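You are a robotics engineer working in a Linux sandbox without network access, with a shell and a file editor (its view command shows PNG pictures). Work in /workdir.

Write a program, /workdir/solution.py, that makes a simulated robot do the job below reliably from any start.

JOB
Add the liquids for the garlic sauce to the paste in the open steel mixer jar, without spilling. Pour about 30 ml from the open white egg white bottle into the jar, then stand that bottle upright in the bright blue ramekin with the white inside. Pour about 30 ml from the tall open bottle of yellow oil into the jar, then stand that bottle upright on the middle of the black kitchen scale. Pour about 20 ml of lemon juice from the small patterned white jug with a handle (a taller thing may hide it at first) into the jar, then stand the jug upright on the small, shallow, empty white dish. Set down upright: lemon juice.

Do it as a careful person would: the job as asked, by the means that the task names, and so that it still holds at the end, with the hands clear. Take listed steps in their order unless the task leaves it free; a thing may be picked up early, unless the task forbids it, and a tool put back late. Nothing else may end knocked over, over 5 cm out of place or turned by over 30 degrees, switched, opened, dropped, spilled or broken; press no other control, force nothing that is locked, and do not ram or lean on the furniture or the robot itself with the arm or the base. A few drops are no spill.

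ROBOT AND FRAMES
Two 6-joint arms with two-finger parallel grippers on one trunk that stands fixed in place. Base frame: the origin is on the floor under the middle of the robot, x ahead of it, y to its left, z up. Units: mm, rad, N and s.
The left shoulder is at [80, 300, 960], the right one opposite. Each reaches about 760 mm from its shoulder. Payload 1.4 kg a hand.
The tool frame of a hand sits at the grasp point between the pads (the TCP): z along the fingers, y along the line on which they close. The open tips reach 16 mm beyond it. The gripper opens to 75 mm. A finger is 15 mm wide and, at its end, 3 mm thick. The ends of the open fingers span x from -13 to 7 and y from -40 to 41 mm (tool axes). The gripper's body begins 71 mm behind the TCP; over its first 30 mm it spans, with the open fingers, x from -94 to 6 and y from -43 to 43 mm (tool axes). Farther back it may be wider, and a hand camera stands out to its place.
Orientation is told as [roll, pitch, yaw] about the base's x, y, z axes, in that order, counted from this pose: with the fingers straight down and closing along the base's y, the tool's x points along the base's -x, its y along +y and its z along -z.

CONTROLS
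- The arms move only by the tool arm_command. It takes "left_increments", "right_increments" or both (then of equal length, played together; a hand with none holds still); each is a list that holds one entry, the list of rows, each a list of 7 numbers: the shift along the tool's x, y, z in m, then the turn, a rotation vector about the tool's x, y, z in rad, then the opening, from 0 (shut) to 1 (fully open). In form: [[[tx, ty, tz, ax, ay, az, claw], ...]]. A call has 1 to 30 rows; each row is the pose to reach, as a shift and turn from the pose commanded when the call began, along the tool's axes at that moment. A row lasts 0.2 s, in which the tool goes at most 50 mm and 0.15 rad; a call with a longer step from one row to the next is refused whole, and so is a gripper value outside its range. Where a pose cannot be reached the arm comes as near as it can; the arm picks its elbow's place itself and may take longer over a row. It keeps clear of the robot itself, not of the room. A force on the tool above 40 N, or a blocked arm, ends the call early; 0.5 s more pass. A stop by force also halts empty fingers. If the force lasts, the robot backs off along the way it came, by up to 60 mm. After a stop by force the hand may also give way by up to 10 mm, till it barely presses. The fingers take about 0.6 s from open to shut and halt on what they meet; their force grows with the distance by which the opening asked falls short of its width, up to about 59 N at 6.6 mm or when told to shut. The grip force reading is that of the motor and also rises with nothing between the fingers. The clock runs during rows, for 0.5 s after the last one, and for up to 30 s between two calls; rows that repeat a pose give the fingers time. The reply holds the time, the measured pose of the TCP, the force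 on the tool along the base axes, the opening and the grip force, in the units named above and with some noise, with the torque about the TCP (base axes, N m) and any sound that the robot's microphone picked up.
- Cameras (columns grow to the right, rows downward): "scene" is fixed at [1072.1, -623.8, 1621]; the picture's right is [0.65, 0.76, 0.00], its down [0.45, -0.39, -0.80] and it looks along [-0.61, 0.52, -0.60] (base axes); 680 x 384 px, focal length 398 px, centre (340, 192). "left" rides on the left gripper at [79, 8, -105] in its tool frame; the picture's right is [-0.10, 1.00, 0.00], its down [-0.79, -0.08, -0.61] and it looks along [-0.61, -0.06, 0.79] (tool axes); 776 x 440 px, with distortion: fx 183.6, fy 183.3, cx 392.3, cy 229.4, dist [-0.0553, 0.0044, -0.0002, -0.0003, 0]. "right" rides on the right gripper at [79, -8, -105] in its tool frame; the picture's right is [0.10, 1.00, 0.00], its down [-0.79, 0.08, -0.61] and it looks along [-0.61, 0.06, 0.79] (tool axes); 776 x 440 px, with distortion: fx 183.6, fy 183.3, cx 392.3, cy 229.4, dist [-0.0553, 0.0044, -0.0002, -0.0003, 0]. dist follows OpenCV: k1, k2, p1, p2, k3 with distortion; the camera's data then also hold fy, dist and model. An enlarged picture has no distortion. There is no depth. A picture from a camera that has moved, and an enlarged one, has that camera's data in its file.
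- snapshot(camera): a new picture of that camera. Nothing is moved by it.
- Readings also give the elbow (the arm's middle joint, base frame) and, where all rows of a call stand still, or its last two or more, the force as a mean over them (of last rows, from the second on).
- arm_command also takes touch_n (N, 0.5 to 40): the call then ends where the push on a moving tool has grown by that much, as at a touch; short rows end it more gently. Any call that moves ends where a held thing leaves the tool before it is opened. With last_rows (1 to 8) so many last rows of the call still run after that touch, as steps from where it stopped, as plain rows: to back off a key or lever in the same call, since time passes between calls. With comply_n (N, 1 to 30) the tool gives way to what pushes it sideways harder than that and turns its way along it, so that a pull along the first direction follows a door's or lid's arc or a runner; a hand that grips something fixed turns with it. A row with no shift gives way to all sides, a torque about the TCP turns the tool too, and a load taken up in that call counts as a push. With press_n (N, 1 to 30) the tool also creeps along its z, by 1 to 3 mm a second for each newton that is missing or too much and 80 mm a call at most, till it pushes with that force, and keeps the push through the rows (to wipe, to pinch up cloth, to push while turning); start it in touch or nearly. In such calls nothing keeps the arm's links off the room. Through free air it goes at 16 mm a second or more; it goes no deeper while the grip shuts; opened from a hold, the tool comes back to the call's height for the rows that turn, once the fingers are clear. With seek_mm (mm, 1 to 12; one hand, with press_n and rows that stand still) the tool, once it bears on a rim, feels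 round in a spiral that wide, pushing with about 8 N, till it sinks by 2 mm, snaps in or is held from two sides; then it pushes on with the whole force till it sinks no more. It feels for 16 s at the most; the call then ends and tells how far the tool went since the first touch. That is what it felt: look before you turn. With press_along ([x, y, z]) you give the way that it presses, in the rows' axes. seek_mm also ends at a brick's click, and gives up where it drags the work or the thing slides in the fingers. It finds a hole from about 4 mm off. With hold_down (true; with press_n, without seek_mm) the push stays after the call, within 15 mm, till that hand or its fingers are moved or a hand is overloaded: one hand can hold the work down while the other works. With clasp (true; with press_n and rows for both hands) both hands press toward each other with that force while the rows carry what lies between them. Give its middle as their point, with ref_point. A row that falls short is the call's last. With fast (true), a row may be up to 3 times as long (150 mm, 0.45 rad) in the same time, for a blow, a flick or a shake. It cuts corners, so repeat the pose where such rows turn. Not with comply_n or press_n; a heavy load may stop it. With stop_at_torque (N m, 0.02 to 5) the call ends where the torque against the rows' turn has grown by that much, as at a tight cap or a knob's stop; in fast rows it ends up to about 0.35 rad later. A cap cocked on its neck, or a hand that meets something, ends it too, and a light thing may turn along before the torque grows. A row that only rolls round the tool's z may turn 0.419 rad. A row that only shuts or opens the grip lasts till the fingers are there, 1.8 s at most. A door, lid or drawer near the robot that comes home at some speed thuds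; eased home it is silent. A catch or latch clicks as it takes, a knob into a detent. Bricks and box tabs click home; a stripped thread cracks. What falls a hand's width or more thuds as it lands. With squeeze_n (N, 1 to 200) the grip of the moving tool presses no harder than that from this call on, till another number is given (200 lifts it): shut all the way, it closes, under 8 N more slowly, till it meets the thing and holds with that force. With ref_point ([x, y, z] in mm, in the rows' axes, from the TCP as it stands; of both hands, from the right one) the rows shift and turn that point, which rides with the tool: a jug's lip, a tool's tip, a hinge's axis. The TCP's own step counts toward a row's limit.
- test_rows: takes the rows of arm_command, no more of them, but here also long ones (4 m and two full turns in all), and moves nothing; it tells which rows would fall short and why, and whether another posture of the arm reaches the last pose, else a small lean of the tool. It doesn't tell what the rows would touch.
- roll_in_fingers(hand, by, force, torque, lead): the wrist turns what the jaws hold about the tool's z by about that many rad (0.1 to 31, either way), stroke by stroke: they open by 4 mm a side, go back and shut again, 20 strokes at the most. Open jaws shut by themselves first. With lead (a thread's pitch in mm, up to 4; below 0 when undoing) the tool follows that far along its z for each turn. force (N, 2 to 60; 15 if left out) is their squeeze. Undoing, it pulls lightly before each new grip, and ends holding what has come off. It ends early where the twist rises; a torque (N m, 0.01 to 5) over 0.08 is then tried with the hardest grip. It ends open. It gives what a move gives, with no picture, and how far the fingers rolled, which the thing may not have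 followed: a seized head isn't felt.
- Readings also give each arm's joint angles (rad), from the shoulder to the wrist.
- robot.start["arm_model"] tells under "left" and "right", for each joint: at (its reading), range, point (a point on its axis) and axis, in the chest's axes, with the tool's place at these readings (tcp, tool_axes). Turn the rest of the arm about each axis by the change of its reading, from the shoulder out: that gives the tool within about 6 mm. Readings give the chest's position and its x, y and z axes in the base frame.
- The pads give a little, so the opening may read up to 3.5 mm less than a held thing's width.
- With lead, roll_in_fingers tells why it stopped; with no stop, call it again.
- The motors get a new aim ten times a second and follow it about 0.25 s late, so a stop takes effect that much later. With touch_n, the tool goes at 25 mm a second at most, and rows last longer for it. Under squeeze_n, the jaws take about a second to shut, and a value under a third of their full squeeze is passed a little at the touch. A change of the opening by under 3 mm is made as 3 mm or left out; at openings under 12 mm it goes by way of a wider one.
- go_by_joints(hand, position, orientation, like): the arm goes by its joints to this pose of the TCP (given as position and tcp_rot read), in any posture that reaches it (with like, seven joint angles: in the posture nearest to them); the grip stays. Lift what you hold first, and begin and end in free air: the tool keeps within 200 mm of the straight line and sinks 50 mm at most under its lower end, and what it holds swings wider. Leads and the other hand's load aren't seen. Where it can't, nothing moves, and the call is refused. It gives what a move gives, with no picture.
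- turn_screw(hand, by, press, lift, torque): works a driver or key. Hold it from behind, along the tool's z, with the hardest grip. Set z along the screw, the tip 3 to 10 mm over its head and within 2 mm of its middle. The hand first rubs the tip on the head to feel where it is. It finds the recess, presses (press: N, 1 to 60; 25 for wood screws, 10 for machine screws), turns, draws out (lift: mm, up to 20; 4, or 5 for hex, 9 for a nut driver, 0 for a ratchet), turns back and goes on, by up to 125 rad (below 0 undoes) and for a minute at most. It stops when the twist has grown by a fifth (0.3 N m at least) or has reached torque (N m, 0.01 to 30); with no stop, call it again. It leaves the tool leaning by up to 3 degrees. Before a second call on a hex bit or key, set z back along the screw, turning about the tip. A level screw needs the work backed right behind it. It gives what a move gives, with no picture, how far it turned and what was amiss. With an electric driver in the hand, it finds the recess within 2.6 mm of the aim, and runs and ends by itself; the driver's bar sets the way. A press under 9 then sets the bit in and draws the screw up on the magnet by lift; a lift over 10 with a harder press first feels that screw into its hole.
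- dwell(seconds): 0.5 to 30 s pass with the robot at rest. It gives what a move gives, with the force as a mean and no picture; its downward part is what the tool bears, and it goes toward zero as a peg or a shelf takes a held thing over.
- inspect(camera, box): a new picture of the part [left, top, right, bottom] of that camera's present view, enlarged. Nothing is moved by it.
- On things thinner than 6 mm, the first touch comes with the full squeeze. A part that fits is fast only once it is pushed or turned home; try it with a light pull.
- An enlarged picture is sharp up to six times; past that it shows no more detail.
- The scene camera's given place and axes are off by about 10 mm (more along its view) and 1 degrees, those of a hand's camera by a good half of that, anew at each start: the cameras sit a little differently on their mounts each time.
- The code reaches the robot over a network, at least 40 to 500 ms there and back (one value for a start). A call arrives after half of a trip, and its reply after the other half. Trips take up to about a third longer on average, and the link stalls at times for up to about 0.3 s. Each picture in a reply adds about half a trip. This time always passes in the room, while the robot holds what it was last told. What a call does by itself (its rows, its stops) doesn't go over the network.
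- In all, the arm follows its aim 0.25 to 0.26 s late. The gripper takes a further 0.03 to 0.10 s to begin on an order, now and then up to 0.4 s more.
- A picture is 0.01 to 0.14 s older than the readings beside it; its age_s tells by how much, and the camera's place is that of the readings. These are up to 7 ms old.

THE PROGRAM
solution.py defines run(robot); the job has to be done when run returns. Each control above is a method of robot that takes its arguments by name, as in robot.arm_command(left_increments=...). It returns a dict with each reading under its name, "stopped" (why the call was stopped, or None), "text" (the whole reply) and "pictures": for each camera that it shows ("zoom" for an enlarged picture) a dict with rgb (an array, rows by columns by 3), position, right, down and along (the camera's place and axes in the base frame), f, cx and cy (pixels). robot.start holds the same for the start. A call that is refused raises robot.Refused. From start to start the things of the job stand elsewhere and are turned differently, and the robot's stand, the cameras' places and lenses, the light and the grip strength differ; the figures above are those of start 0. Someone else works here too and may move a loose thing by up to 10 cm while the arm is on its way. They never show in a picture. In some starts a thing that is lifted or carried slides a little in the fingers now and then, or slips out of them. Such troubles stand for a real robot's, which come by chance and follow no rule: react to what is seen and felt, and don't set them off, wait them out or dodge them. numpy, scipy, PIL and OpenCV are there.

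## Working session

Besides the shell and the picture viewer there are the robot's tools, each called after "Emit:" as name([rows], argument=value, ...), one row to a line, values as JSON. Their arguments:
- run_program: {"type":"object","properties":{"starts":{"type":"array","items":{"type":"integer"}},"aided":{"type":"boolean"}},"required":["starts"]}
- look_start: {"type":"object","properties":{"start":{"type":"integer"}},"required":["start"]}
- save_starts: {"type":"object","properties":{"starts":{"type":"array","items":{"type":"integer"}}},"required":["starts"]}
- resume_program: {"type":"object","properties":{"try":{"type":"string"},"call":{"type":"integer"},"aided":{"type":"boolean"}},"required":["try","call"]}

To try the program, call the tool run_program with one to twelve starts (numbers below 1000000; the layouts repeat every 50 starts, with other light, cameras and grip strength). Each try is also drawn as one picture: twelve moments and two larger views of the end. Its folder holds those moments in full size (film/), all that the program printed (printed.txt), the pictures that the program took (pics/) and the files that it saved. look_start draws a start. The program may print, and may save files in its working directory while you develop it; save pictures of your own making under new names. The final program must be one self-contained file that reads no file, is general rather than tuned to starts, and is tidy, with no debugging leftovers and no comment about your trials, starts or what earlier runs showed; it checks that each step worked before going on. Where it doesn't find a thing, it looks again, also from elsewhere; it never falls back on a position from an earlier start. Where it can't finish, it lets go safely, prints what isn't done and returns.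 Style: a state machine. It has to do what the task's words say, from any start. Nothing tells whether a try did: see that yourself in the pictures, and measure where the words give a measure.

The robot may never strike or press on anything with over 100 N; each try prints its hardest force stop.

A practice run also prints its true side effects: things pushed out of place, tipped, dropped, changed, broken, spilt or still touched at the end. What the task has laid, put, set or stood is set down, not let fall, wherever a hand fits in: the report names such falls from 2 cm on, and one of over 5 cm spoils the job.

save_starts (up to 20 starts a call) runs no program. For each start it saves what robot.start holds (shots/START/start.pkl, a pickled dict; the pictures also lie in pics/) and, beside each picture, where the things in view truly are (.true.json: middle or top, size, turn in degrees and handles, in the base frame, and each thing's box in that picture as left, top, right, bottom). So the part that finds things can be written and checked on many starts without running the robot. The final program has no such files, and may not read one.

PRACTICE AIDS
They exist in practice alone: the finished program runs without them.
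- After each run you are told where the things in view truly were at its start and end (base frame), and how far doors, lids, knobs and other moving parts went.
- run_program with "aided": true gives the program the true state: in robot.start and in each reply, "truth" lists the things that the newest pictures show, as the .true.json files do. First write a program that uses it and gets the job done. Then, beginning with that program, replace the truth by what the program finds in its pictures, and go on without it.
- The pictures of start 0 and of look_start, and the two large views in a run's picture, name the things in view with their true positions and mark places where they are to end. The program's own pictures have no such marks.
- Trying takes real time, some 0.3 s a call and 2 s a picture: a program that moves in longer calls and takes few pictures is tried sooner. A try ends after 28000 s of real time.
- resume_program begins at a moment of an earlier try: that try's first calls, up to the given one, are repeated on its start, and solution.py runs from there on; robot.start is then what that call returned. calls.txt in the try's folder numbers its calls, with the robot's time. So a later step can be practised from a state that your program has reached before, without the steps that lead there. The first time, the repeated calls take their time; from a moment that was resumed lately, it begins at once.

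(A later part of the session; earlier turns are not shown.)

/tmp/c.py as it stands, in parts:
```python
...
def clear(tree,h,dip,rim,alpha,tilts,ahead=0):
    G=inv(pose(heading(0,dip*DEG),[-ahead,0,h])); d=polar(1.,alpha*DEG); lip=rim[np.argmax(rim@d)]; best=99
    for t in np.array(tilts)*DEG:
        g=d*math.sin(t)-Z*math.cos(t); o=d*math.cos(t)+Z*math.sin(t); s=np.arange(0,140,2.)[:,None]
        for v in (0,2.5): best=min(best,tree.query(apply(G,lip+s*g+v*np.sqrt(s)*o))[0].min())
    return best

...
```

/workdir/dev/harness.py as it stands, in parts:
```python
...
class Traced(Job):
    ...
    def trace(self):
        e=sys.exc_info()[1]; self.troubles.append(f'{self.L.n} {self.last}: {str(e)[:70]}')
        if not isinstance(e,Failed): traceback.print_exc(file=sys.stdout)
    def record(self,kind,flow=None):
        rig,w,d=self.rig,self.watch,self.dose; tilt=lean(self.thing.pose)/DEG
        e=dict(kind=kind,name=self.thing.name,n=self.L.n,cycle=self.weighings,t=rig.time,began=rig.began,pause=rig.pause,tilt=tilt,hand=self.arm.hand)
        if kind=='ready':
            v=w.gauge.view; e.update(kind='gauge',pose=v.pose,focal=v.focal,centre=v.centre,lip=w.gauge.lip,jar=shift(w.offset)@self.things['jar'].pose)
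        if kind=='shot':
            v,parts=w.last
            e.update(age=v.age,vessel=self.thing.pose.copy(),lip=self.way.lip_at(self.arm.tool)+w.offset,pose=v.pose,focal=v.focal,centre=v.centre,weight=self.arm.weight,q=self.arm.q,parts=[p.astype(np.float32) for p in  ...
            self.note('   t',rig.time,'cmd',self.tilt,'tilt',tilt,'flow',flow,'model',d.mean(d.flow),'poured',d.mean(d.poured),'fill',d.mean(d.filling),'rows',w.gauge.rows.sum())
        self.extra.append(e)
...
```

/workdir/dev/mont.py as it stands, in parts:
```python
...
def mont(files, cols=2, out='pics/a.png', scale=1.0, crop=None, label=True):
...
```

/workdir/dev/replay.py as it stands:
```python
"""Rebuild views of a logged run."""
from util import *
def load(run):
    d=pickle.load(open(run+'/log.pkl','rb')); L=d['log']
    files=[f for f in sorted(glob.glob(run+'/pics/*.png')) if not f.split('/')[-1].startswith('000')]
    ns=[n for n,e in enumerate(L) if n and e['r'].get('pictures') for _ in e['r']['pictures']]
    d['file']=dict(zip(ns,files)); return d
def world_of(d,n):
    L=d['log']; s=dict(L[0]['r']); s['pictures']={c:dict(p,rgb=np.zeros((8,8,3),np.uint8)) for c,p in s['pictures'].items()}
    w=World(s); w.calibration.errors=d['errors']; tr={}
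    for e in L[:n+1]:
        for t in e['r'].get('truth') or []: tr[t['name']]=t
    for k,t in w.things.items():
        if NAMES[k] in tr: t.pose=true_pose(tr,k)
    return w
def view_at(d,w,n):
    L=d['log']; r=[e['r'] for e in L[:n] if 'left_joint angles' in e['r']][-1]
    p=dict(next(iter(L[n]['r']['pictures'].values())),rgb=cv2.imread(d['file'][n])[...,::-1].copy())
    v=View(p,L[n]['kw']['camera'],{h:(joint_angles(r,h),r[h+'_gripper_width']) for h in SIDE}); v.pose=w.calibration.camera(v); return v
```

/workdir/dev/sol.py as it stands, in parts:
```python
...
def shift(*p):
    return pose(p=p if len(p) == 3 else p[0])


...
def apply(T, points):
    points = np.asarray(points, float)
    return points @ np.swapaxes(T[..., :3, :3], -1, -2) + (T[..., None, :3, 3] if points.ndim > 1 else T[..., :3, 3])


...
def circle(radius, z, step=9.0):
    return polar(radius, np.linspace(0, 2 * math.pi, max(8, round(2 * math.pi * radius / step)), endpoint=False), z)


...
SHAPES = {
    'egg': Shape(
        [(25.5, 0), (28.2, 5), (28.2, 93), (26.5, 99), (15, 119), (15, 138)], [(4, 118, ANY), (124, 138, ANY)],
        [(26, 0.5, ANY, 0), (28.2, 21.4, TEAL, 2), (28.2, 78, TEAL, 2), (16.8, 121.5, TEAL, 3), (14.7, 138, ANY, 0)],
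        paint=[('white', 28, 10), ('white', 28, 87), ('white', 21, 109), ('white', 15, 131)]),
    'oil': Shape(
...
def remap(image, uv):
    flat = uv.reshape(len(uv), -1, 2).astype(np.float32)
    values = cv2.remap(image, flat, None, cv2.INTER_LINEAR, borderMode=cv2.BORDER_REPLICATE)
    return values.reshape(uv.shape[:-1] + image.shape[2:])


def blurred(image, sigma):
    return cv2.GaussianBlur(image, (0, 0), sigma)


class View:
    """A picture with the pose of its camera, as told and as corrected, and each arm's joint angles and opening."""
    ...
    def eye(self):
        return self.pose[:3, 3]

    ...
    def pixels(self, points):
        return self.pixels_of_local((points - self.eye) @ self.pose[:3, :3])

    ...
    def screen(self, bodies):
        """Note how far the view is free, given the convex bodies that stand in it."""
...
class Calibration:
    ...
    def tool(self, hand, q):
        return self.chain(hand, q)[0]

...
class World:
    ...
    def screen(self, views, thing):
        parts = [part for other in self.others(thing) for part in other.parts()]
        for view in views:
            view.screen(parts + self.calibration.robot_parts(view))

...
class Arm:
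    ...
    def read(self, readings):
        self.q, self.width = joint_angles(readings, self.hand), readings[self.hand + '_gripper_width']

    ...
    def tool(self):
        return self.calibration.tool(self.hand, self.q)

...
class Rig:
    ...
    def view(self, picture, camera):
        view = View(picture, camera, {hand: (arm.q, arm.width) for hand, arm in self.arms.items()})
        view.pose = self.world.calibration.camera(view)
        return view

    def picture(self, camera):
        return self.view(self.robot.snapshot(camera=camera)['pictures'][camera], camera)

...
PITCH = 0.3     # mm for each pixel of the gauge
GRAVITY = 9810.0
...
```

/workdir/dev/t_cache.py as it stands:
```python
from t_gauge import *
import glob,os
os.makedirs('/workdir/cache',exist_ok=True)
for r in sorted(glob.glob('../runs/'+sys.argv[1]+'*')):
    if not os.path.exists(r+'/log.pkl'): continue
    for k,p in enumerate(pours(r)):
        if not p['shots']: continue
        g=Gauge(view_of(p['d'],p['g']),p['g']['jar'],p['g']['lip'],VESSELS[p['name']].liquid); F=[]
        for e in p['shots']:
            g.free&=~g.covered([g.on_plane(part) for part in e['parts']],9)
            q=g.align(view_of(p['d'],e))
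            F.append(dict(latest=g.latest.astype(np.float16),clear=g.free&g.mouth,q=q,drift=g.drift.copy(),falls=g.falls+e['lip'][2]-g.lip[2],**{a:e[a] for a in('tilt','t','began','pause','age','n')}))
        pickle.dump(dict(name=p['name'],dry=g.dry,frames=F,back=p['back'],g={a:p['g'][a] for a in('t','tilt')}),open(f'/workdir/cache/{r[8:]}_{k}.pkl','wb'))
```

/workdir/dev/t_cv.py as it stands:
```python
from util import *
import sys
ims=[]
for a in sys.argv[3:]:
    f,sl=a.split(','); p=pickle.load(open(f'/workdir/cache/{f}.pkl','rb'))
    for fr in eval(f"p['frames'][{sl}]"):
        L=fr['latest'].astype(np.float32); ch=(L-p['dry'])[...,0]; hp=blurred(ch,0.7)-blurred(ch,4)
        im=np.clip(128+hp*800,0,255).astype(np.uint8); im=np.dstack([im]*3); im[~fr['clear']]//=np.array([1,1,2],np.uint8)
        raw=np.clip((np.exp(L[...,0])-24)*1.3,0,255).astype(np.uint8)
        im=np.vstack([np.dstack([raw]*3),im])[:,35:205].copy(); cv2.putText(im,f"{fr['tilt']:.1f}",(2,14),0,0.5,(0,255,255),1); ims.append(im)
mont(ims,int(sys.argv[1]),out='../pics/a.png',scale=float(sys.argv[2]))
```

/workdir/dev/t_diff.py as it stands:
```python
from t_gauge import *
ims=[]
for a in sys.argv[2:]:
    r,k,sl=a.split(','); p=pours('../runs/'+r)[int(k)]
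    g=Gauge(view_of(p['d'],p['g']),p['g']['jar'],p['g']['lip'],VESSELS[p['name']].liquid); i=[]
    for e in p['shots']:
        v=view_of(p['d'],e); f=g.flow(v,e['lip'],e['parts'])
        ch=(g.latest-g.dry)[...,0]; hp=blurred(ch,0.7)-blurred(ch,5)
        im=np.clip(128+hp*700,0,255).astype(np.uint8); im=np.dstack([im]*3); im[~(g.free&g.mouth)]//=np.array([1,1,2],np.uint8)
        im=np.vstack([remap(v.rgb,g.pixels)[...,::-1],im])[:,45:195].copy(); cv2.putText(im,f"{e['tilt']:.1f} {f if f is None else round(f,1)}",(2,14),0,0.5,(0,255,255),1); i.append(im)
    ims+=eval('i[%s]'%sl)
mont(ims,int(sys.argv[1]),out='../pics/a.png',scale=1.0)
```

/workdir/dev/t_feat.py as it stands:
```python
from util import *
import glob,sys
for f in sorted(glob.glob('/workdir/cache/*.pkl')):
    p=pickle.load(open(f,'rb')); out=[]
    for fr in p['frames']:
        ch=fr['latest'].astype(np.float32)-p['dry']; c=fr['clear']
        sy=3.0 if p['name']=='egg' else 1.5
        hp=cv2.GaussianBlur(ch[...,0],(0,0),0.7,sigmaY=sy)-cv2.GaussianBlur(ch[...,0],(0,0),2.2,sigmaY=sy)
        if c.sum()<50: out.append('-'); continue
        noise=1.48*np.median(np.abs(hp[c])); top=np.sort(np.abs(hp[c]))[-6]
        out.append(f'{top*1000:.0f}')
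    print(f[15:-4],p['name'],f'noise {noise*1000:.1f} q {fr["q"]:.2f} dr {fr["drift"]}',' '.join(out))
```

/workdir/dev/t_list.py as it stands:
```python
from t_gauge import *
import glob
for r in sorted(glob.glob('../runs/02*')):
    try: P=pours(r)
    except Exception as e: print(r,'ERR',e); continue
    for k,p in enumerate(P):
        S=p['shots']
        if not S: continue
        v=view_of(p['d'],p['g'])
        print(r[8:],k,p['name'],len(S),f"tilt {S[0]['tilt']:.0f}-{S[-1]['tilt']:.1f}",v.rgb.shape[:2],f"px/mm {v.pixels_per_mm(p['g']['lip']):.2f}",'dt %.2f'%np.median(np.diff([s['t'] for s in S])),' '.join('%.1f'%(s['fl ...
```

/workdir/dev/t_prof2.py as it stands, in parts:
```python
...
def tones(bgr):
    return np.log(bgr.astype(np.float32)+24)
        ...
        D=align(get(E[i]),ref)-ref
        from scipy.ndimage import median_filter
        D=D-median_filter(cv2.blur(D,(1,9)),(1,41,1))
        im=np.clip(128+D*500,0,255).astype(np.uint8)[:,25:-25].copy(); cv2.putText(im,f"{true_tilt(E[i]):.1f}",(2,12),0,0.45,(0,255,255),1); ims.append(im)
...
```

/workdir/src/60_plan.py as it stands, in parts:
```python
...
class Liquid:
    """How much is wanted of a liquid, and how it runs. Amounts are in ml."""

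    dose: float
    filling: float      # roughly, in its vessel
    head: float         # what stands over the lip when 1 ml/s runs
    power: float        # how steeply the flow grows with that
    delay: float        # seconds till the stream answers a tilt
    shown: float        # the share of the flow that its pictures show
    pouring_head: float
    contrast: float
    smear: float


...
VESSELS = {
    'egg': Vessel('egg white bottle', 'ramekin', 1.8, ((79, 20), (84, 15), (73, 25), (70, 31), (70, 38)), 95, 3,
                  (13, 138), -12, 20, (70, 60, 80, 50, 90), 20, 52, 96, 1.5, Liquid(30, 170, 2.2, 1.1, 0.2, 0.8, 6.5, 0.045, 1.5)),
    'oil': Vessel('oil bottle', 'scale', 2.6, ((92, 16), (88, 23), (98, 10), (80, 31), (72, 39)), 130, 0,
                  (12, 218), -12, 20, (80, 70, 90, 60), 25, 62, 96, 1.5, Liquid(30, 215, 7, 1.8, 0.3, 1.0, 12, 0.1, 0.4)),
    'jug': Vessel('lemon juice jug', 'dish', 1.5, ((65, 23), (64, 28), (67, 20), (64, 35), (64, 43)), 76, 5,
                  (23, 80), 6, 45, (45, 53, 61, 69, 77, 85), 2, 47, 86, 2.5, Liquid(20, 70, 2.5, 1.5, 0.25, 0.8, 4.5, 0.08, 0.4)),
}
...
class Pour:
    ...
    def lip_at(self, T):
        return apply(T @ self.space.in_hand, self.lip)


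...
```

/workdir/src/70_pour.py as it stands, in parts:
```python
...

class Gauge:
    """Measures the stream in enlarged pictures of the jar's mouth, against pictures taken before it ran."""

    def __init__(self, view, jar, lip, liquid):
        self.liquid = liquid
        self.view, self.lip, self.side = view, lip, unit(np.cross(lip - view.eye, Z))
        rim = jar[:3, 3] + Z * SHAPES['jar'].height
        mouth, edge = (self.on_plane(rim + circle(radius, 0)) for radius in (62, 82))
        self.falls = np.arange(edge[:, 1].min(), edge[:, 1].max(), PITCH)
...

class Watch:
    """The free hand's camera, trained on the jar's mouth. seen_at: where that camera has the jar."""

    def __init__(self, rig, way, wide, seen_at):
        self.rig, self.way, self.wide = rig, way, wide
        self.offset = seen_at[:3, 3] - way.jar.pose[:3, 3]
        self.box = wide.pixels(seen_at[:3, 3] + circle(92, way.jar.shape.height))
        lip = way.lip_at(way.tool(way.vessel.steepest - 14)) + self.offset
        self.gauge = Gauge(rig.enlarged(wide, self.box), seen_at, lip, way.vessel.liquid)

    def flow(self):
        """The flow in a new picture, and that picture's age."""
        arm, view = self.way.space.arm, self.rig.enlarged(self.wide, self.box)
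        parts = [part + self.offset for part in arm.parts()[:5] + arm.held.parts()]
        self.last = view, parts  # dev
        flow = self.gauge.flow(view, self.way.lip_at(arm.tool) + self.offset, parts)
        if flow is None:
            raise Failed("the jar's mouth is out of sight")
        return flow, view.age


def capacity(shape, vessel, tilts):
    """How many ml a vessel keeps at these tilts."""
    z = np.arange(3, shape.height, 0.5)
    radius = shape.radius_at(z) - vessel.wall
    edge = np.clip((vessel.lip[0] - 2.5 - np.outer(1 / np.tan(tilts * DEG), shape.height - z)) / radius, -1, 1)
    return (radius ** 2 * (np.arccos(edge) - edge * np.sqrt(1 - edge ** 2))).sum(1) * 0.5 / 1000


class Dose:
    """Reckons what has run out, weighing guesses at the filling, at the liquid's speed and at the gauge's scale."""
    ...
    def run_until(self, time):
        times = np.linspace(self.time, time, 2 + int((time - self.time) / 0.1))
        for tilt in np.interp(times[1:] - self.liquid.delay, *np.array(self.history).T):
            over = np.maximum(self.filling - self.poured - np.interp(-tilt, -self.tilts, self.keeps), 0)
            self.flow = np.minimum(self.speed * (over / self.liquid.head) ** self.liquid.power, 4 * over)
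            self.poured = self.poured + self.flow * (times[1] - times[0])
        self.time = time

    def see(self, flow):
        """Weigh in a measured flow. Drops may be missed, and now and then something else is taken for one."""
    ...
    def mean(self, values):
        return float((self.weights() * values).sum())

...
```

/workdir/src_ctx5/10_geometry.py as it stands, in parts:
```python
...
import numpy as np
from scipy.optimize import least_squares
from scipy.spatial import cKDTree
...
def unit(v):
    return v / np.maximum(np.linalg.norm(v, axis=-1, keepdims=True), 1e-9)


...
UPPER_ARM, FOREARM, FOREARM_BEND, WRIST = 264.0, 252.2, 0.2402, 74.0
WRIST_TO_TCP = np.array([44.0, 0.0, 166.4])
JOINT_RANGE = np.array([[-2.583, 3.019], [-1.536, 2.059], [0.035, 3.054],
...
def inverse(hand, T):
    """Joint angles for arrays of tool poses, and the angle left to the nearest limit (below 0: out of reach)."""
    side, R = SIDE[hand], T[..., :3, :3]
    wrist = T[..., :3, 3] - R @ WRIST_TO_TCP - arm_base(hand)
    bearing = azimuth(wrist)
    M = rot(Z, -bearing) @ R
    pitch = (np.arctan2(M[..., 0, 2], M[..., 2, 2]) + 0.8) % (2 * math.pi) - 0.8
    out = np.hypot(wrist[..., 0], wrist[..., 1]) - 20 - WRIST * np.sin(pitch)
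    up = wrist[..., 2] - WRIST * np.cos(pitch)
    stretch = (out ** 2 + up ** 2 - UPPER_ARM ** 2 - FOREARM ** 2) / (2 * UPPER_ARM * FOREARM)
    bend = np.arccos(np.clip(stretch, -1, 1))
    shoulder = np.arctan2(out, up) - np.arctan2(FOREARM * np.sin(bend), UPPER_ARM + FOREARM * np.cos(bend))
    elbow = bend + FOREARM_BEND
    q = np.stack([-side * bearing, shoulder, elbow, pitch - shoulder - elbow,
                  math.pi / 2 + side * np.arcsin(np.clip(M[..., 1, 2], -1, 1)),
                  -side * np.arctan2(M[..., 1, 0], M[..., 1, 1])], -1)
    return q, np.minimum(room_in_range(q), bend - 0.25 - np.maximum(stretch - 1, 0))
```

View /workdir/pics/a.png

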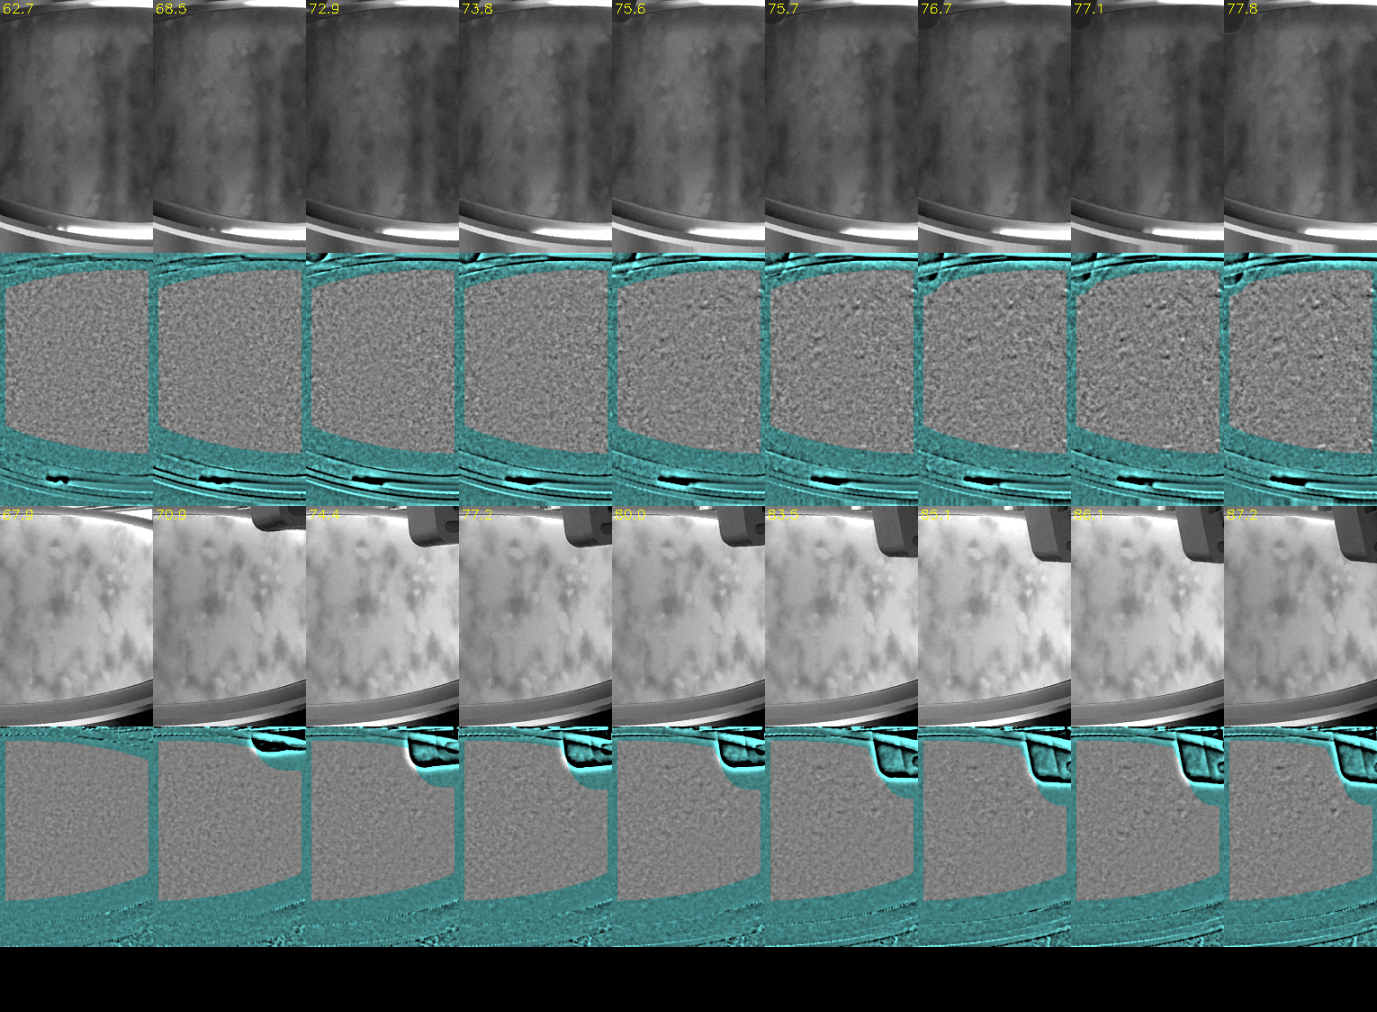

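```bash
cd /workdir/dev; cat > t_det.py <<'E'
from util import *
import glob,sys
from scipy import ndimage
TRUE={'020_start3_0':12,'020_start3_1':19,'022_start3_0':3,'020_start51_0':34,'020_start51_1':32,'022_start2_0':33.7,'022_start2_1':29.3,'022_start2_2':31.5}
def thin(t): return t-ndimage.median_filter(t,size=(1,27,1))
def detect(dry,latest,before,clear,falls,sy):
    change=thin(latest)-dry
    soft=cv2.GaussianBlur(change,(0,0),0.7,sigmaY=sy)
    sharp=(soft-cv2.GaussianBlur(change,(0,0),2.2,sigmaY=sy))[...,0]
    thr=max(0.042,12*np.median(np.abs(sharp[clear])))
    size=np.linalg.norm(soft*np.float32([1,.5,.5]),axis=2)
    near=cv2.dilate((np.abs(sharp)>thr).astype(np.uint8),np.ones((7,11),np.uint8))>0
    wet=near&clear&(size>0.35*cv2.dilate(size,np.ones((5,15),np.uint8)))
    wet=cv2.morphologyEx(wet.astype(np.uint8),cv2.MORPH_CLOSE,np.ones((1,7),np.uint8))
    count,labels=cv2.connectedComponents(near.astype(np.uint8))
    fresh=np.bincount(labels.ravel(),((sharp-before)**2).ravel())>0.35*np.bincount(labels.ravel(),(sharp**2).ravel())
    wet*=fresh[labels]
    c=np.cumsum(wet,1,dtype=int); into=c-np.maximum.accumulate(c*(1-wet),1)
    sections=math.pi/4*PITCH**2*((2*into-1)*wet).sum(1)
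    rows=clear[:,105:135].all(1)
    flow=(sections*np.sqrt(2*GRAVITY*np.maximum(falls+5,5))).sum()/max(rows.sum(),30)/1000
    return flow,sharp,wet,rows.sum(),np.sort(np.abs(sharp[clear]))[-3]
if __name__=='__main__':
  for f in sorted(glob.glob('/workdir/cache/*.pkl')):
    p=pickle.load(open(f,'rb')); out=[]; dry=thin(p['dry']); before=0; tot=0; t=None
    for fr in p['frames']:
        if fr['clear'].sum()<50: out.append('-'); continue
        flow,before,wet,rows,top=detect(dry,fr['latest'].astype(np.float32),before,fr['clear'],fr['falls'],3.0 if p['name']=='egg' else 1.5)
        out.append(f'{flow:.1f}' if flow>0.095 else f'{flow:.2f}' if flow else f'({top*1000:.0f})'); tot+=flow*(fr['t']-t if t else 0); t=fr['t']
    print(f[15:-4],p['name'],f'sum {tot:.0f}/{TRUE.get(f[15:-4])} rows {rows}',' '.join(out))
E
time python3 t_det.py
```

```text
020_start3_0 jug sum 19/12 rows 184 (19) (22) (14) (21) 1.4 1.4 0.4 2.6 4.9 0.8 2.2 1.7 1.0
020_start3_1 jug sum 27/19 rows 152 0.2 0.1 (41) (50) (35) (24) 1.6 2.1 0.6 2.4 0.1 (260) 9.1 2.0 1.4 4.1
020_start51_0 egg sum 25/34 rows 220 (12) (6) (9) (13) (17) (17) (24) 0.4 4.7 2.0 0.5 1.2 4.0 1.2 2.1 1.4 2.2 2.7 1.7 0.7 1.9
020_start51_1 egg sum 22/32 rows 218 (5) (6) (7) (12) (11) (10) (11) (13) (9) (12) 0.00 1.2 2.3 1.5 1.5 0.9 1.3 0.5 2.4 1.2 0.8 1.6 0.4 0.6 3.9 1.7 1.9
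021_start10_0 egg sum 39/None rows 137 (15) (17) (11) (14) 0.3 6.1 (13) 6.0 1.1 1.6 2.4 5.0 2.7 (13) 2.3
021_start10_1 oil sum 26/None rows 162 (20) (21) 0.02 (23) (25) (18) (23) (25) (23) 0.5 3.3 2.2 2.0 0.8 0.8 1.1 1.9 1.2 2.3 1.0 3.1 0.4
021_start10_2 jug sum 41/None rows 55 (20) (17) (18) (16) (18) (18) 2.1 0.5 3.2 0.3 0.8 1.7 1.6 1.3 0.2 5.9 0.5 0.3 2.1 0.4 1.4 1.7 2.7 2.5 0.05
021_start10_3 jug sum 0/None rows 55 (16) (19) (19) (17) (19) (19) (18)
021_start10_4 jug sum 0/None rows 60 (15) (14) (15) (14) (14)
021_start28_0 egg sum 26/None rows 147 (11) (10) (12) (15) (13) (15) (13) 0.5 (14) 0.7 1.1 (12) 1.5 2.6 4.2 0.6 3.0
021_start28_1 oil sum 39/None rows 145 (11) (12) (10) (20) (9) (16) (11) 3.4 2.7 0.9 1.4 6.3 0.7 0.9 1.8 2.4 1.5
021_start28_2 jug sum 68/None rows 43 (8) (8) (9) (10) 0.5 2.8 7.0 0.7 1.5 0.4 1.7 2.6 9.1 2.3 0.2 0.9 0.9 1.7 0.7 (23) 0.7 (24)
021_start2_0 egg sum 20/None rows 179 (11) (11) (10) (13) (14) (15) 0.5 (15) 1.8 3.8 1.3 3.4 3.1 (14) 2.0 (13) 2.8 (16) (16) 2.3
021_start5_0 egg sum 0/None rows 188 (30) (23) (23) (25) (24) (26) (30) (24) (27) (27) (25) (24) (30) (25) (28) (27) (23) (36) (31)
022_start100_0 egg sum 18/None rows 83 (8) (10) (9) (9) (11) (17) (19) (12) (12) 0.04 2.9 0.4 1.5 (10) 1.5 (10) (12) 1.1 (13) (12) 10.4 (12) (10)
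022_start2_0 oil sum 17/33.7 rows 207 (13) (12) (11) (12) (14) (14) (15) (15) (12) (13) (15) (15) (16) 3.1 0.9 1.7 0.7 1.3 0.5 0.4 0.06 0.2 1.3 0.8 0.9 0.3 1.6 0.8 1.1 0.4 0.2 0.3 2.0
022_start2_1 oil sum 23/29.3 rows 206 (13) (14) (13) (13) (15) (12) (14) (13) (14) (14) (14) (15) (14) (14) (16) (20) 1.8 1.0 0.2 0.6 0.4 0.2 1.7 4.3 1.8 1.9 1.1 0.6 0.7 0.8 1.2 0.5 1.1 0.6 0.8 0.2 0.4 0.4 0.7 1.8
022_start2_2 oil sum 18/31.5 rows 203 (12) (16) (13) (12) (14) (15) (14) (17) (18) (18) (16) (15) (14) (16) (16) (15) (15) (15) (17) (13) 0.5 (14) 0.02 0.9 0.7 0.3 0.08 0.3 0.5 1.2 1.6 0.7 0.8 0.8 1.5 1.0 1.2 0.6 0.3 1.0 1.7 1.1 1.4 0.3
022_start3_0 jug sum 3/3 rows 189 (11) (16) (16) (15) (15) (17) (15) (16) (16) (18) (19) (22) (18) (18) (18) (24) (21) (22) 1.0 1.9
022_start3_1 jug sum 0/None rows 145 (17) (16) (16) (18) (16) (17) (16) (17) (17)
022_start3_2 jug sum 0/None rows 137 (10) (10) (11) (10) (11) (10) (10) (10) (10) (12) (11) (11) (12) (11) (14) (11) (14) (12) (11) (12)
022_start6_0 jug sum 0/None rows 154 (30) (28) (30) (26) (29) (28) (28) (30) (29)
022_start6_1 jug sum 0/None rows 191 (22) (22) (19) (22) (22) (22) (24) (24) (24) (25) (24) (24) (24) (25) (26) (26) (26)
022_start6_2 jug sum 0/None rows 162 (35) (37) (33) (39) (30) (29) (30)
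real	0m39.995s
user	0m39.623s
sys	0m0.318s
```

```bash
cd /workdir; python3 - <<'E'
p='src/70_pour.py'; s=open(p).read()
old=s[s.index("class Gauge:"):s.index("class Watch:")]
new='''def thin(image):
    """What is narrow in a picture: steps and broad shades are taken out."""
    return image - median_filter(image, size=(1, 27))


class Gauge:
    """Measures the stream in enlarged pictures of the jar's mouth, against a picture taken before it ran."""

    def __init__(self, view, jar, lip, smear):
        self.view, self.lip, self.smear, self.side = view, lip, smear / PITCH, unit(np.cross(lip - view.eye, Z))
        rim = jar[:3, 3] + Z * SHAPES['jar'].height
        mouth, edge = (self.on_plane(rim + circle(radius, 0)) for radius in (62, 82))
        self.falls = np.arange(edge[:, 1].min(), edge[:, 1].max(), PITCH)
        self.corner = np.array([-120 * PITCH, self.falls[0]])
        self.cells = np.dstack(np.meshgrid(np.arange(240.0), np.arange(len(self.falls))))
        points = lip + (self.corner[0] + PITCH * self.cells[..., :1]) * self.side - self.falls[:, None, None] * Z
        self.pixels = view.pixels(points).astype(np.float32)
        self.free = ((self.pixels > 12) & (self.pixels < view.size - 13)).all(-1)
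        self.mouth = self.covered([mouth], 0) & (np.abs(self.cells[..., 0] - 120) < 80)
        self.drift, self.sharp = np.zeros(2), 0.0
        self.dry = remap(view.tones[..., 0], self.pixels)
        self.thin = thin(self.dry)

    def on_plane(self, points):
        """Where points show on the upright plane through the lip, as (to the side, down)."""
        normal, rays = np.cross(self.side, Z), points - self.view.eye
        met = self.view.eye - self.lip + rays * ((self.lip - self.view.eye) @ normal / (rays @ normal))[:, None]
        return np.c_[met @ self.side, -met[:, 2]]

    def covered(self, outlines, margin):
        mask = np.zeros(self.cells.shape[:2], np.uint8)
        for outline in outlines:
            hull = cv2.convexHull(np.clip((outline - self.corner) / PITCH, -5000, 5000).astype(np.int32))
            cv2.fillConvexPoly(mask, hull, 1)
            cv2.polylines(mask, [hull], True, 1, 1 + int(2 * margin / PITCH))
        return mask > 0

    def aligned(self, view):
        """A picture laid over the dry one, as the watching hand creeps; None if the two don't agree."""
        def detail(image):
            return blurred(image, 2) - cv2.blur(image, (41, 41))

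        dry = detail(self.dry)
        slopes = np.dstack(np.gradient(dry)[::-1])[self.free]
        for _ in range(5):
            latest = remap(view.tones[..., 0], remap(self.pixels, self.cells + self.drift))
            error = (detail(latest) - dry)[self.free]
            weighted = slopes.T / (1 + (error / 0.03) ** 2)
            self.drift -= np.linalg.solve(weighted @ slopes + 1e-4 * np.eye(2), weighted @ error)
        return latest if np.median(np.abs(error)) < 0.7 * np.median(np.abs(dry[self.free])) else None

    def wet(self, latest, clear):
        """Where liquid falls. It is thin and sharp, unlike the reflections in the steel, and new in each picture."""
        change = thin(latest) - self.thin
        fine, coarse = (cv2.GaussianBlur(change, (0, 0), sigma, sigmaY=self.smear) for sigma in (0.7, 2.2))
        before, self.sharp = self.sharp, fine - coarse
        clue = np.abs(self.sharp) > max(0.048, 12 * np.median(np.abs(self.sharp[clear])))
        patches = cv2.connectedComponents(cv2.dilate(clue.astype(np.uint8), np.ones((7, 11), np.uint8)))[1]
        renewed, whole = (np.bincount(patches.ravel(), part.ravel() ** 2) for part in (self.sharp - before, self.sharp))
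        wet = (np.abs(fine) > 0.35 * cv2.dilate(np.abs(fine), np.ones((5, 15), np.uint8))) & clear & (patches > 0)
        wet = wet & (renewed > 0.35 * whole)[patches]
        return cv2.morphologyEx(wet.astype(np.uint8), cv2.MORPH_CLOSE, np.ones((1, 7), np.uint8))

    def flow(self, view, lip, parts):
        """The flow in ml/s, or None if the stream's way can't be seen. parts: what stands in the view."""
        self.free &= ~self.covered([self.on_plane(part) for part in parts], 8)
        clear = self.free & self.mouth
        rows = np.count_nonzero(clear[:, 100:140].all(1))
        self.rows = rows  # dev
        latest = self.aligned(view) if rows > 25 else None
        if latest is None:
            return None
        wet = self.wet(latest, clear)
        self.shown = latest, wet  # dev
        count = np.cumsum(wet, 1, dtype=int)
        into_run = count - np.maximum.accumulate(count * (1 - wet), 1)
        sections = math.pi / 4 * PITCH ** 2 * ((2 * into_run - 1) * wet).sum(1)
        speeds = np.sqrt(2 * GRAVITY * np.maximum(self.falls + lip[2] - self.lip[2] + 5, 5))
        return float(sections @ speeds) / 1000 / (rows + 15)


'''
s=s.replace(old,new)
s=s.replace("seen_at, lip, way.vessel.liquid)","seen_at, lip, way.vessel.liquid.smear)")
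old=s[s.index("        flow = self.gauge.flow("):s.index("def capacity")]
s=s.replace(old,"""        return self.gauge.flow(view, self.way.lip_at(arm.tool) + self.offset, parts), view.age


""")
s=s.replace('"""The flow in a new picture, and that picture\'s age."""','"""The flow in a new picture, if that shows it, and the picture\'s age."""')
open(p,'w').write(s)
p='src/10_geometry.py'; s=open(p).read()
s=s.replace("from scipy.optimize","from scipy.ndimage import median_filter\nfrom scipy.optimize")
s=s.replace("    bend = np.arccos(np.clip(stretch, -1, 1))\n","    bend = np.arccos(np.clip(stretch, -1, STRAIGHTEST))\n")
s=s.replace("bend - 0.25 - np.maximum(stretch - 1, 0))","bend - 0.25 - 4 * np.maximum(stretch - STRAIGHTEST, 0))")
s=s.replace("WRIST_TO_TCP = np.array","STRAIGHTEST = math.cos(0.23)\nWRIST_TO_TCP = np.array")
open(p,'w').write(s)
p='src/60_plan.py'; s=open(p).read()
s=s.replace("""    pouring_head: float
    contrast: float
    smear: float
""","""    pouring_head: float     # what is to stand over the lip while it is poured
    smear: float        # the length in mm over which its stream looks the same
""")
s=s.replace("0.8, 6.5, 0.045, 1.5)","0.7, 6.5, 0.9)").replace("1.0, 12, 0.1, 0.4)","0.6, 12, 0.45)").replace("0.8, 4.5, 0.08, 0.4)","1.3, 4.5, 0.45)")
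open(p,'w').write(s)
p='dev/harness.py'; s=open(p).read(); s=s.replace("w.gauge.rows.sum()","w.gauge.rows"); open(p,'w').write(s)
E
cat > dev/t_gauge.py <<'E'
from replay import *
import sys,glob,os
def pours(run):
    d=load(run); out=[]
    for e in d['extra'] or []:
        if e['kind']=='gauge': out.append(dict(g=e,shots=[],back=None,run=run,d=d,name=e['name']))
        elif e['kind']=='shot': out[-1]['shots'].append(e)
        else: out[-1]['back']=e
    return out
def view_of(d,e):
    P=e['pose']
    return View(dict(rgb=cv2.imread(d['file'][e['n']])[...,::-1].copy(),f=e['focal'][0],cx=e['centre'][0],cy=e['centre'][1],right=P[:3,0],down=P[:3,1],along=P[:3,2],position=P[:3,3]),'left',{})
def regauge(p,ims=None):
    g=Gauge(view_of(p['d'],p['g']),p['g']['jar'],p['g']['lip'],VESSELS[p['name']].liquid.smear); out=[]
    for e in p['shots']:
        v=view_of(p['d'],e); f=g.flow(v,e['lip'],e['parts']); out.append(dict(flow=f,rows=g.rows,**{a:e[a] for a in('tilt','t','began','pause','age','n')}))
        if ims is not None and f is not None:
            im=np.clip(128+g.sharp*1200,0,255).astype(np.uint8); im=np.dstack([im]*3); im[~(g.free&g.mouth)]//=np.array([1,1,2],np.uint8); im[g.shown[1]>0,2]=255
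            im=np.vstack([remap(v.rgb,g.pixels)[...,::-1],im])[:,45:195].copy(); cv2.putText(im,f"{e['tilt']:.1f} {f:.1f}",(2,14),0,0.5,(0,255,255),1); ims.append(im)
    return out
if __name__=='__main__':
    if sys.argv[1]=='cache':
        for r in sorted(glob.glob('../runs/'+sys.argv[2]+'*')):
            if not os.path.exists(r+'/log.pkl'): continue
            for k,p in enumerate(pours(r)):
                if p['shots']: pickle.dump(dict(name=p['name'],frames=regauge(p),back=p['back'],g={a:p['g'][a] for a in('t','tilt')}),open(f'/workdir/cache/{r[8:]}_{k}.pkl','wb'))
    else:
        ims=[]
        for a in sys.argv[3:]:
            r,k,sl=a.split(','); p=pours('../runs/'+r)[int(k)]; i=[]; regauge(p,i); ims+=eval('i[%s]'%sl)
        mont(ims,int(sys.argv[1]),out='../pics/a.png',scale=float(sys.argv[2]))
E
cat > dev/t_dose.py <<'E'
from util import *
import glob,sys
from weighed import TRUE
def replay(p,vessel=None,trace=None):
    vessel=vessel or VESSELS[p['name']]; d=Dose(SHAPES[p['name']],vessel,p['g']['t'],p['g']['tilt'])
    for f in p['frames']:
        d.history+=[(f['began']+0.25,d.history[-1][1]),(f['t']-0.2,f['tilt'])]
        d.run_until(f['t']+min(0.4*f['pause'],0.6)-f['age'])
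        if f['flow'] is not None: d.see(f['flow'])
        if trace is not None: trace.append((d.mean(d.flow),d.mean(d.poured)))
    b=p['back']
    if b: d.history+=[(b['began']+0.25,d.history[-1][1]),(b['t']-0.2,b['tilt'])]; d.run_until(b['t']+1)
    m=d.mean(d.poured); return m,math.sqrt(max(d.mean(d.poured**2)-m*m,0)),d
if __name__=='__main__':
  for f in sorted(glob.glob('/workdir/cache/'+(sys.argv[1] if len(sys.argv)>1 else '')+'*.pkl')):
    p=pickle.load(open(f,'rb')); F=p['frames']; k=f[15:-4]
    tot=sum((a['flow'] or 0)*(a['t']-b['t']) for a,b in zip(F[1:],F)); m,sd,d=replay(p)
    first=next((i for i,a in enumerate(F) if (a['flow'] or 0)>0.03),None)
    print(k,p['name'],f'true {TRUE.get(k)} est {m:.1f}+-{sd:.1f} fill {d.mean(d.filling):.0f} sum {tot:.0f} rows {F[-1]["rows"]}', '' if first is None else f'onset {F[first-1]["tilt"]:.1f}/{F[first]["tilt"]:.1f} end {F[-1]["tilt"]:.1f} '+' '.join('-' if a['flow'] is None else f'{a["flow"]:.1f}' for a in F[first:]))
E
cat > dev/weighed.py <<'E'
E,O,J=1.03,0.92,1.03
TRUE={k:round(v,1) for k,v in {'020_start3_0':12/J,'020_start3_1':19/J,'022_start3_0':3/J,'020_start51_0':35/E,'020_start51_1':33/E,'022_start2_0':31/O,'022_start2_1':27/O,'022_start2_2':29/O,
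}.items()}
E
rm -f cache/*; rm dev/t_cache.py dev/t_feat.py dev/t_cv.py dev/t_det.py dev/t_diff.py dev/t_list.py; python3 dev/build.py; cd dev; time python3 t_gauge.py cache 02; python3 t_dose.py
```

```text
020_start3_0 jug true 11.7 est 17.4+-1.5 fill 71 sum 17 rows 184 onset 60.4/63.0 end 69.3 1.2 1.2 0.4 2.3 4.5 0.7 2.0 1.5 1.0
020_start3_1 jug true 18.4 est 19.0+-1.7 fill 56 sum 23 rows 154 onset 75.7/52.2 end 75.7 0.1 0.1 0.0 0.0 0.0 0.0 1.4 1.8 0.6 2.0 0.1 0.0 7.9 1.7 1.3 3.6
020_start51_0 egg true 34.0 est 35.5+-2.4 fill 156 sum 22 rows 221 onset 77.4/78.5 end 83.4 0.3 4.0 1.8 0.4 1.1 3.4 1.0 1.8 1.3 2.0 2.4 1.7 0.7 1.6
020_start51_1 egg true 32.0 est 33.1+-3.2 fill 118 sum 18 rows 217 onset 82.1/83.8 end 87.5 1.0 1.7 1.1 1.4 0.6 1.2 0.5 2.2 0.9 0.8 1.5 0.3 0.6 3.2 1.5 1.8
021_start10_0 egg true None est 36.4+-3.0 fill 199 sum 35 rows 132 onset 69.0/72.1 end 77.9 0.3 5.3 0.0 5.6 1.0 1.5 2.2 4.4 2.5 0.0 1.7
021_start10_1 oil true None est 33.9+-7.3 fill 190 sum 21 rows 160 onset 70.9/74.4 end 89.2 0.1 0.0 0.0 0.0 0.0 0.0 0.0 0.3 2.8 1.6 2.1 0.6 0.5 0.6 1.5 1.1 2.0 0.7 2.6 0.3
021_start10_2 jug true None est 44.9+-2.7 fill 57 sum 29 rows 56 onset 66.6/68.9 end 87.0 1.6 0.4 2.7 0.2 0.7 1.4 1.2 1.0 0.1 4.3 0.4 0.1 0.7 0.3 0.7 1.4 2.1 1.2 0.0
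021_start10_3 jug true None est 0.7+-2.2 fill 47 sum 0 rows 57 
021_start10_4 jug true None est 0.2+-1.1 fill 59 sum 0 rows 59 
021_start28_0 egg true None est 26.1+-2.5 fill 154 sum 21 rows 145 onset 76.9/78.7 end 82.0 0.4 0.0 0.7 0.9 0.0 1.3 2.2 3.4 0.6 2.3
021_start28_1 oil true None est 40.0+-7.5 fill 230 sum 33 rows 143 onset 85.1/86.5 end 87.7 2.9 2.5 0.7 1.0 5.5 0.4 0.8 1.8 1.7 1.1
021_start28_2 jug true None est 45.3+-2.4 fill 71 sum 46 rows 45 onset 60.6/63.3 end 79.7 0.4 2.2 4.9 0.5 1.2 0.3 1.2 1.6 5.1 1.5 0.2 0.6 1.2 1.1 0.5 0.0 0.5 0.0
021_start2_0 egg true None est 25.1+-2.6 fill 174 sum 18 rows 175 onset 73.8/76.1 end 79.4 0.5 0.0 1.5 3.5 1.2 3.1 2.8 0.0 1.8 0.0 2.7 0.0 0.0 2.1
021_start5_0 egg true None est 0.0+-0.3 fill 135 sum 0 rows 186 
022_start100_0 egg true None est 21.9+-1.9 fill 161 sum 15 rows 79 onset 76.5/77.6 end 80.3 0.1 2.6 0.4 1.4 0.0 1.4 0.0 0.0 0.9 0.0 0.0 7.7 0.0 0.0
022_start2_0 oil true 33.7 est 33.9+-3.9 fill 202 sum 13 rows 205 onset 86.9/87.4 end 88.7 2.3 0.7 1.2 0.5 0.9 0.5 0.2 0.0 0.1 1.1 0.7 0.6 0.3 1.5 0.6 1.0 0.2 0.2 0.2 1.5
022_start2_1 oil true 29.3 est 30.3+-2.6 fill 183 sum 18 rows 204 onset 87.7/87.9 end 89.2 1.7 0.9 0.1 0.3 0.3 0.1 1.7 3.8 1.3 1.5 0.7 0.4 0.5 0.6 0.8 0.4 0.7 0.4 0.6 0.2 0.2 0.3 0.5 1.4
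022_start2_2 oil true 31.5 est 29.1+-2.2 fill 147 sum 15 rows 201 onset 89.3/89.3 end 90.8 0.3 0.0 0.0 0.6 0.5 0.2 0.1 0.2 0.4 0.9 1.3 0.6 0.8 0.9 1.2 0.8 1.1 0.4 0.2 0.8 1.5 1.1 1.2 0.2
022_start3_0 jug true 2.9 est 2.8+-1.0 fill 67 sum 3 rows 189 onset 64.0/64.0 end 65.4 0.7 1.7
022_start3_1 jug true None est 0.0+-0.0 fill 67 sum 0 rows 145 
022_start3_2 jug true None est 0.0+-0.1 fill 61 sum 0 rows 137 
022_start6_0 jug true None est 0.0+-0.0 fill 68 sum 0 rows 157 
022_start6_1 jug true None est 0.0+-0.1 fill 64 sum 0 rows 190 
022_start6_2 jug true None est 0.0+-0.0 fill 68 sum 0 rows 164 
real	0m23.447s
user	0m23.291s
sys	0m0.440s
```

```bash
cd /workdir/dev; cat > t_slide.py <<'E'
from replay import *
import re,sys,glob
def episodes(run):
    eps=[]; name=None
    for l in open(run+'/notes.txt'):
        m=re.match(r'\s*(\d+) (closed|held|grip) (.*)',l)
        if not m: continue
        if m[2]=='grip': hand=m[3].split()[1]
        if m[2]=='closed': w=float(m[3]); eps.append(dict(hand=hand,name='jug' if w<52 else 'egg' if w<57 else 'oil',ns=[]))
        if m[2]=='held': eps[-1]['ns'].append(int(m[1]))
    return eps
def judge(view,shape,expected,down):
    still=fit(view,shape,expected,0.1*IN_FINGERS,4)
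    slid=max((fit(view,shape,shift(s*down)@expected,IN_FINGERS,14) for s in (0,13,26,39)),key=lambda m:m.score*m.seen)
    return still,slid
for run in sorted(glob.glob('../runs/'+sys.argv[1]+'*')):
    d=load(run)
    for ep in episodes(run):
        if not ep['ns']: continue
        first=None; out=[]
        for n in ep['ns'][:7]:
            if d['log'][n]['kw'].get('camera')!=ep['hand']: continue
            w=world_of(d,n); v=view_at(d,w,n); th=w.things[ep['name']]; tool=w.calibration.tool(ep['hand'],v.postures[ep['hand']][0]); w.screen([v],th)
            if first is None:
                m=fit(v,th.shape,th.pose,IN_FINGERS*[1.6,1.6,1,1,1,1],14); m=fit(v,th.shape,m.pose,IN_FINGERS,14); first=inv(tool)@m.pose; out.append(f'first {m.score:.2f}/{m.seen:.2f}'); continue
            down=unit(tool[2,1]*tool[:3,1]-Z); true=tool@first; t=''
            for s in 0,6,20:
                a,b=judge(v,th.shape,shift(-s*down)@true,down); err=np.linalg.norm(apply(b.pose,[0,0,20])-apply(true,[0,0,20]))
                t+=f"{a.score*100:.0f}>{b.score*100:.0f}{'' if b.seen>0.55 else 'x'}({err:.0f}) "
            out.append(t)
        print(run[8:],ep['name'],' | '.join(out),flush=True)
E
(python3 t_slide.py 021 > /tmp/p1.txt & python3 t_slide.py 022 > /tmp/p2.txt; wait); cat /tmp/p1.txt /tmp/p2.txt
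```

```text
021_start10 egg first 0.67/1.00 | 65>65(0) 29>65(0) 37>65(0)  | 64>64(0) 28>64(0) 27>64(0)  | 64>64(0) 29>64(0) 37>64(0)  | 64>64(0) 28>64(0) 33>64(0) 
021_start10 oil first 0.56/0.69 | 61>61(1) 30>61(1) 28>61(1)  | 25>55(10) 27>54(10) 22>55(10)  | 24>61(10) 26>61(10) 27>61(10)  | 24>55(10) 27>54(10) 28>55(10) 
021_start10 jug first 0.60/0.87 | 56>57(1) 24>57(1) 10>57(1)  | 56>59(1) 26>58(1) 9>58(1)  | 57>62(2) 22>62(2) 10>63(2)  | 54>60(2) 23>60(2) 9>60(2)  | 57>59(2) 21>59(2) 13>60(2)  | 55>61(2) 24>62(2) 7>62(2) 
021_start2 egg first 0.67/0.96 | 63>64(1) 28>64(1) 39>64(1)  | 63>64(0) 28>64(0) 18>64(0)  | 64>65(0) 28>64(0) 39>65(0)  | 63>63(0) 25>63(0) 31>63(0) 
021_start2 oil first 0.63/0.67 | 62>62(0) 30>63(0) 33>63(0)  | 62>62(0) 30>62(0) 31>62(0)  | 62>63(0) 30>64(0) 32>63(0)  | 62>63(0) 31>63(0) 34>63(0)  | 60>61(0) 29>61(0) 32>61(0)  | 60>60(0) 31>60(0) 34>60(0) 
021_start28 egg first 0.64/0.99 | 62>62(0) 30>62(0) 35>62(0)  | 60>60(0) 29>59(0) 32>60(0)  | 62>62(0) 30>62(0) 35>62(0)  | 62>62(0) 27>62(0) 30>62(0) 
021_start28 oil first 0.65/0.63 | 61>62(0) 30>62(0) 28>62(0)  | 62>63(0) 31>63(0) 31>62(0)  | 64>63(0) 34>63(0) 32>63(0)  | 65>65(0) 33>66(0) 33>66(0) 
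021_start28 jug first 0.57/0.94
021_start28 jug first 0.55/0.95
021_start28 jug first 0.55/0.95 | 51>52(1) 18>53(1) 10>53(1)  | 45>53(1) 23>52(1) 11>53(1)  | 53>59(1) 20>58(1) 11>58(1)  | 53>59(1) 22>60(1) 11>60(1) 
021_start5 egg first 0.62/0.90 | 63>63(0) 25>63(0) 34>63(0)  | 65>66(0) 28>65(0) 21>65(0)  | 66>65(1) 26>65(1) 38>65(1)  | 66>66(1) 31>66(1) 41>66(1) 
021_start5 oil first 0.65/0.66 | 60>60(0) 27>60(0) 33>60(0)  | 56>58(3) 28>56(0) 30>56(0)  | 62>62(0) 29>63(0) 38>63(0)  | 60>60(0) 29>60(0) 36>60(0)  | 54>55(1) 25>56(1) 33>56(1)  | 60>62(1) 28>62(1) 36>62(1) 
022_start100 egg first 0.54/0.87 | 63>63(0) 23>63(0) 34>63(0)  | 62>62(0) 22>62(0) 34>62(0)  | 34>55(4) 21>54(4) 19>55(4) 
022_start100 egg first 0.60/0.94 | 65>65(0) 28>65(0) 37>65(0)  | 64>64(1) 28>64(1) 39>64(1)  | 38>60(4) 28>61(4) 31>60(4)  | 58>62(2) 26>62(2) 30>62(2)  | 57>61(2) 27>61(2) 19>61(2)  | 57>62(2) 26>62(2) 19>62(2) 
022_start2 oil first 0.59/0.67 | 62>63(0) 26>63(0) 27>63(0)  | 62>63(0) 27>63(0) 29>63(0)  | 65>64(0) 32>65(0) 33>65(0) 
022_start2 oil first 0.62/0.57 | 58>66(3) 26>66(3) 31>66(3)  | 46>63(4) 27>63(4) 34>63(4)  | 40>60(4) 25>60(4) 17>60(4)  | 46>64(4) 28>64(4) 26>64(4)  | 47>58(4) 28>58(4) 28>58(4) 
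022_start2 oil first 0.60/0.55 | 57>64(3) 30>64(3) 29>64(3)  | 56>64(3) 26>64(3) 37>64(3)  | 53>60(3) 22>60(3) 19>60(3)  | 55>64(3) 27>64(3) 30>64(3)  | 24>59(7) 25>59(7) 27>59(7) 
022_start2 oil first 0.65/0.58 | 59>63(3) 29>63(3) 30>63(3)  | 59>63(3) 27>63(3) 33>63(3)  | 52>60(3) 25>60(3) 21>60(3)  | 56>63(3) 25>64(3) 25>64(3)  | 54>63(3) 26>64(3) 29>63(3) 
022_start3 oil first 0.53/0.67 | 58>58(0) 31>58(0) 34>58(0)  | 58>52(0) 32>57(0) 33>57(0)  | 64>64(0) 33>64(0) 35>64(0) 
022_start3 jug first 0.49/0.78 | 51>59(2) 20>58(2) 14>58(2)  | 51>59(2) 20>59(2) 13>59(2)  | 53>60(2) 23>60(2) 11>60(2) 
022_start3 jug first 0.65/0.54 | 54>58(0) 30>58(0) 13>58(0)  | 40>44(1) 20>43(1) 10>44(1)  | 53>54(2) 29>54(2) 18>54(2)  | 46>51(1) 22>51(1) 10>51(1)  | 63>64(0) 31>64(0) 13>64(0) 
022_start3 jug first 0.66/0.53 | 60>62(0) 29>60(0) 12>61(0)  | 59>62(1) 25>62(1) 14>62(1)  | 61>61(0) 28>59(0) 13>61(0)  | 56>55(1) 25>57(1) 15>58(1)  | 57>59(0) 27>59(0) 14>59(0) 
022_start3 jug first 0.66/0.45 | 58>61(0) 29>61(0) 10>61(0)  | 57>59(2) 25>59(2) 12>59(2)  | 62>63(1) 27>63(1) 13>63(1)  | 56>60(2) 24>60(2) 11>60(1)  | 59>61(0) 29>61(0) 12>61(0) 
022_start6 oil first 0.63/0.55 | 60>61(0) 27>62x(0) 25>62x(0)  | 61>61(0) 28>62x(0) 25>62x(0)  | 69>69(1) 32>70(1) 35>70(1) 
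022_start6 jug first 0.54/0.86 | 55>67(4) 13>67(4) 16>67(4)  | 54>67(4) 15>67(4) 16>67(4)  | 47>69(5) 16>67(5) 18>69(5) 
022_start6 jug first 0.61/0.81 | 69>70(1) 19>71(1) 10>71(1)  | 46>36x(17) 34>39x(11) 7>39x(12)  | 52>53(1) 20>53(1) 12>53(1)  | 37>43(4) 19>43(27) 5>40(3)  | 63>64(1) 31>64(1) 12>64(1) 
022_start6 jug first 0.64/0.80 | 65>66(1) 31>66(1) 13>66(1)  | 37>43(2) 26>43(2) 9>43(2)  | 50>54(1) 29>54(1) 8>54(1)  | 42>43(2) 26>45(2) 17>44(2)  | 63>64(1) 28>64(1) 14>63(1) 
022_start6 jug first 0.67/0.65 | 65>67(1) 17>67(1) 11>67(1)  | 42>44(2) 20>47(4) 10>43(2)  | 46>56(5) 14>55(5) 9>55(5)  | 11>67x(59) 11>50x(47) 31>35(27)  | 43>54(7) 16>53(7) 13>54(7) 
```

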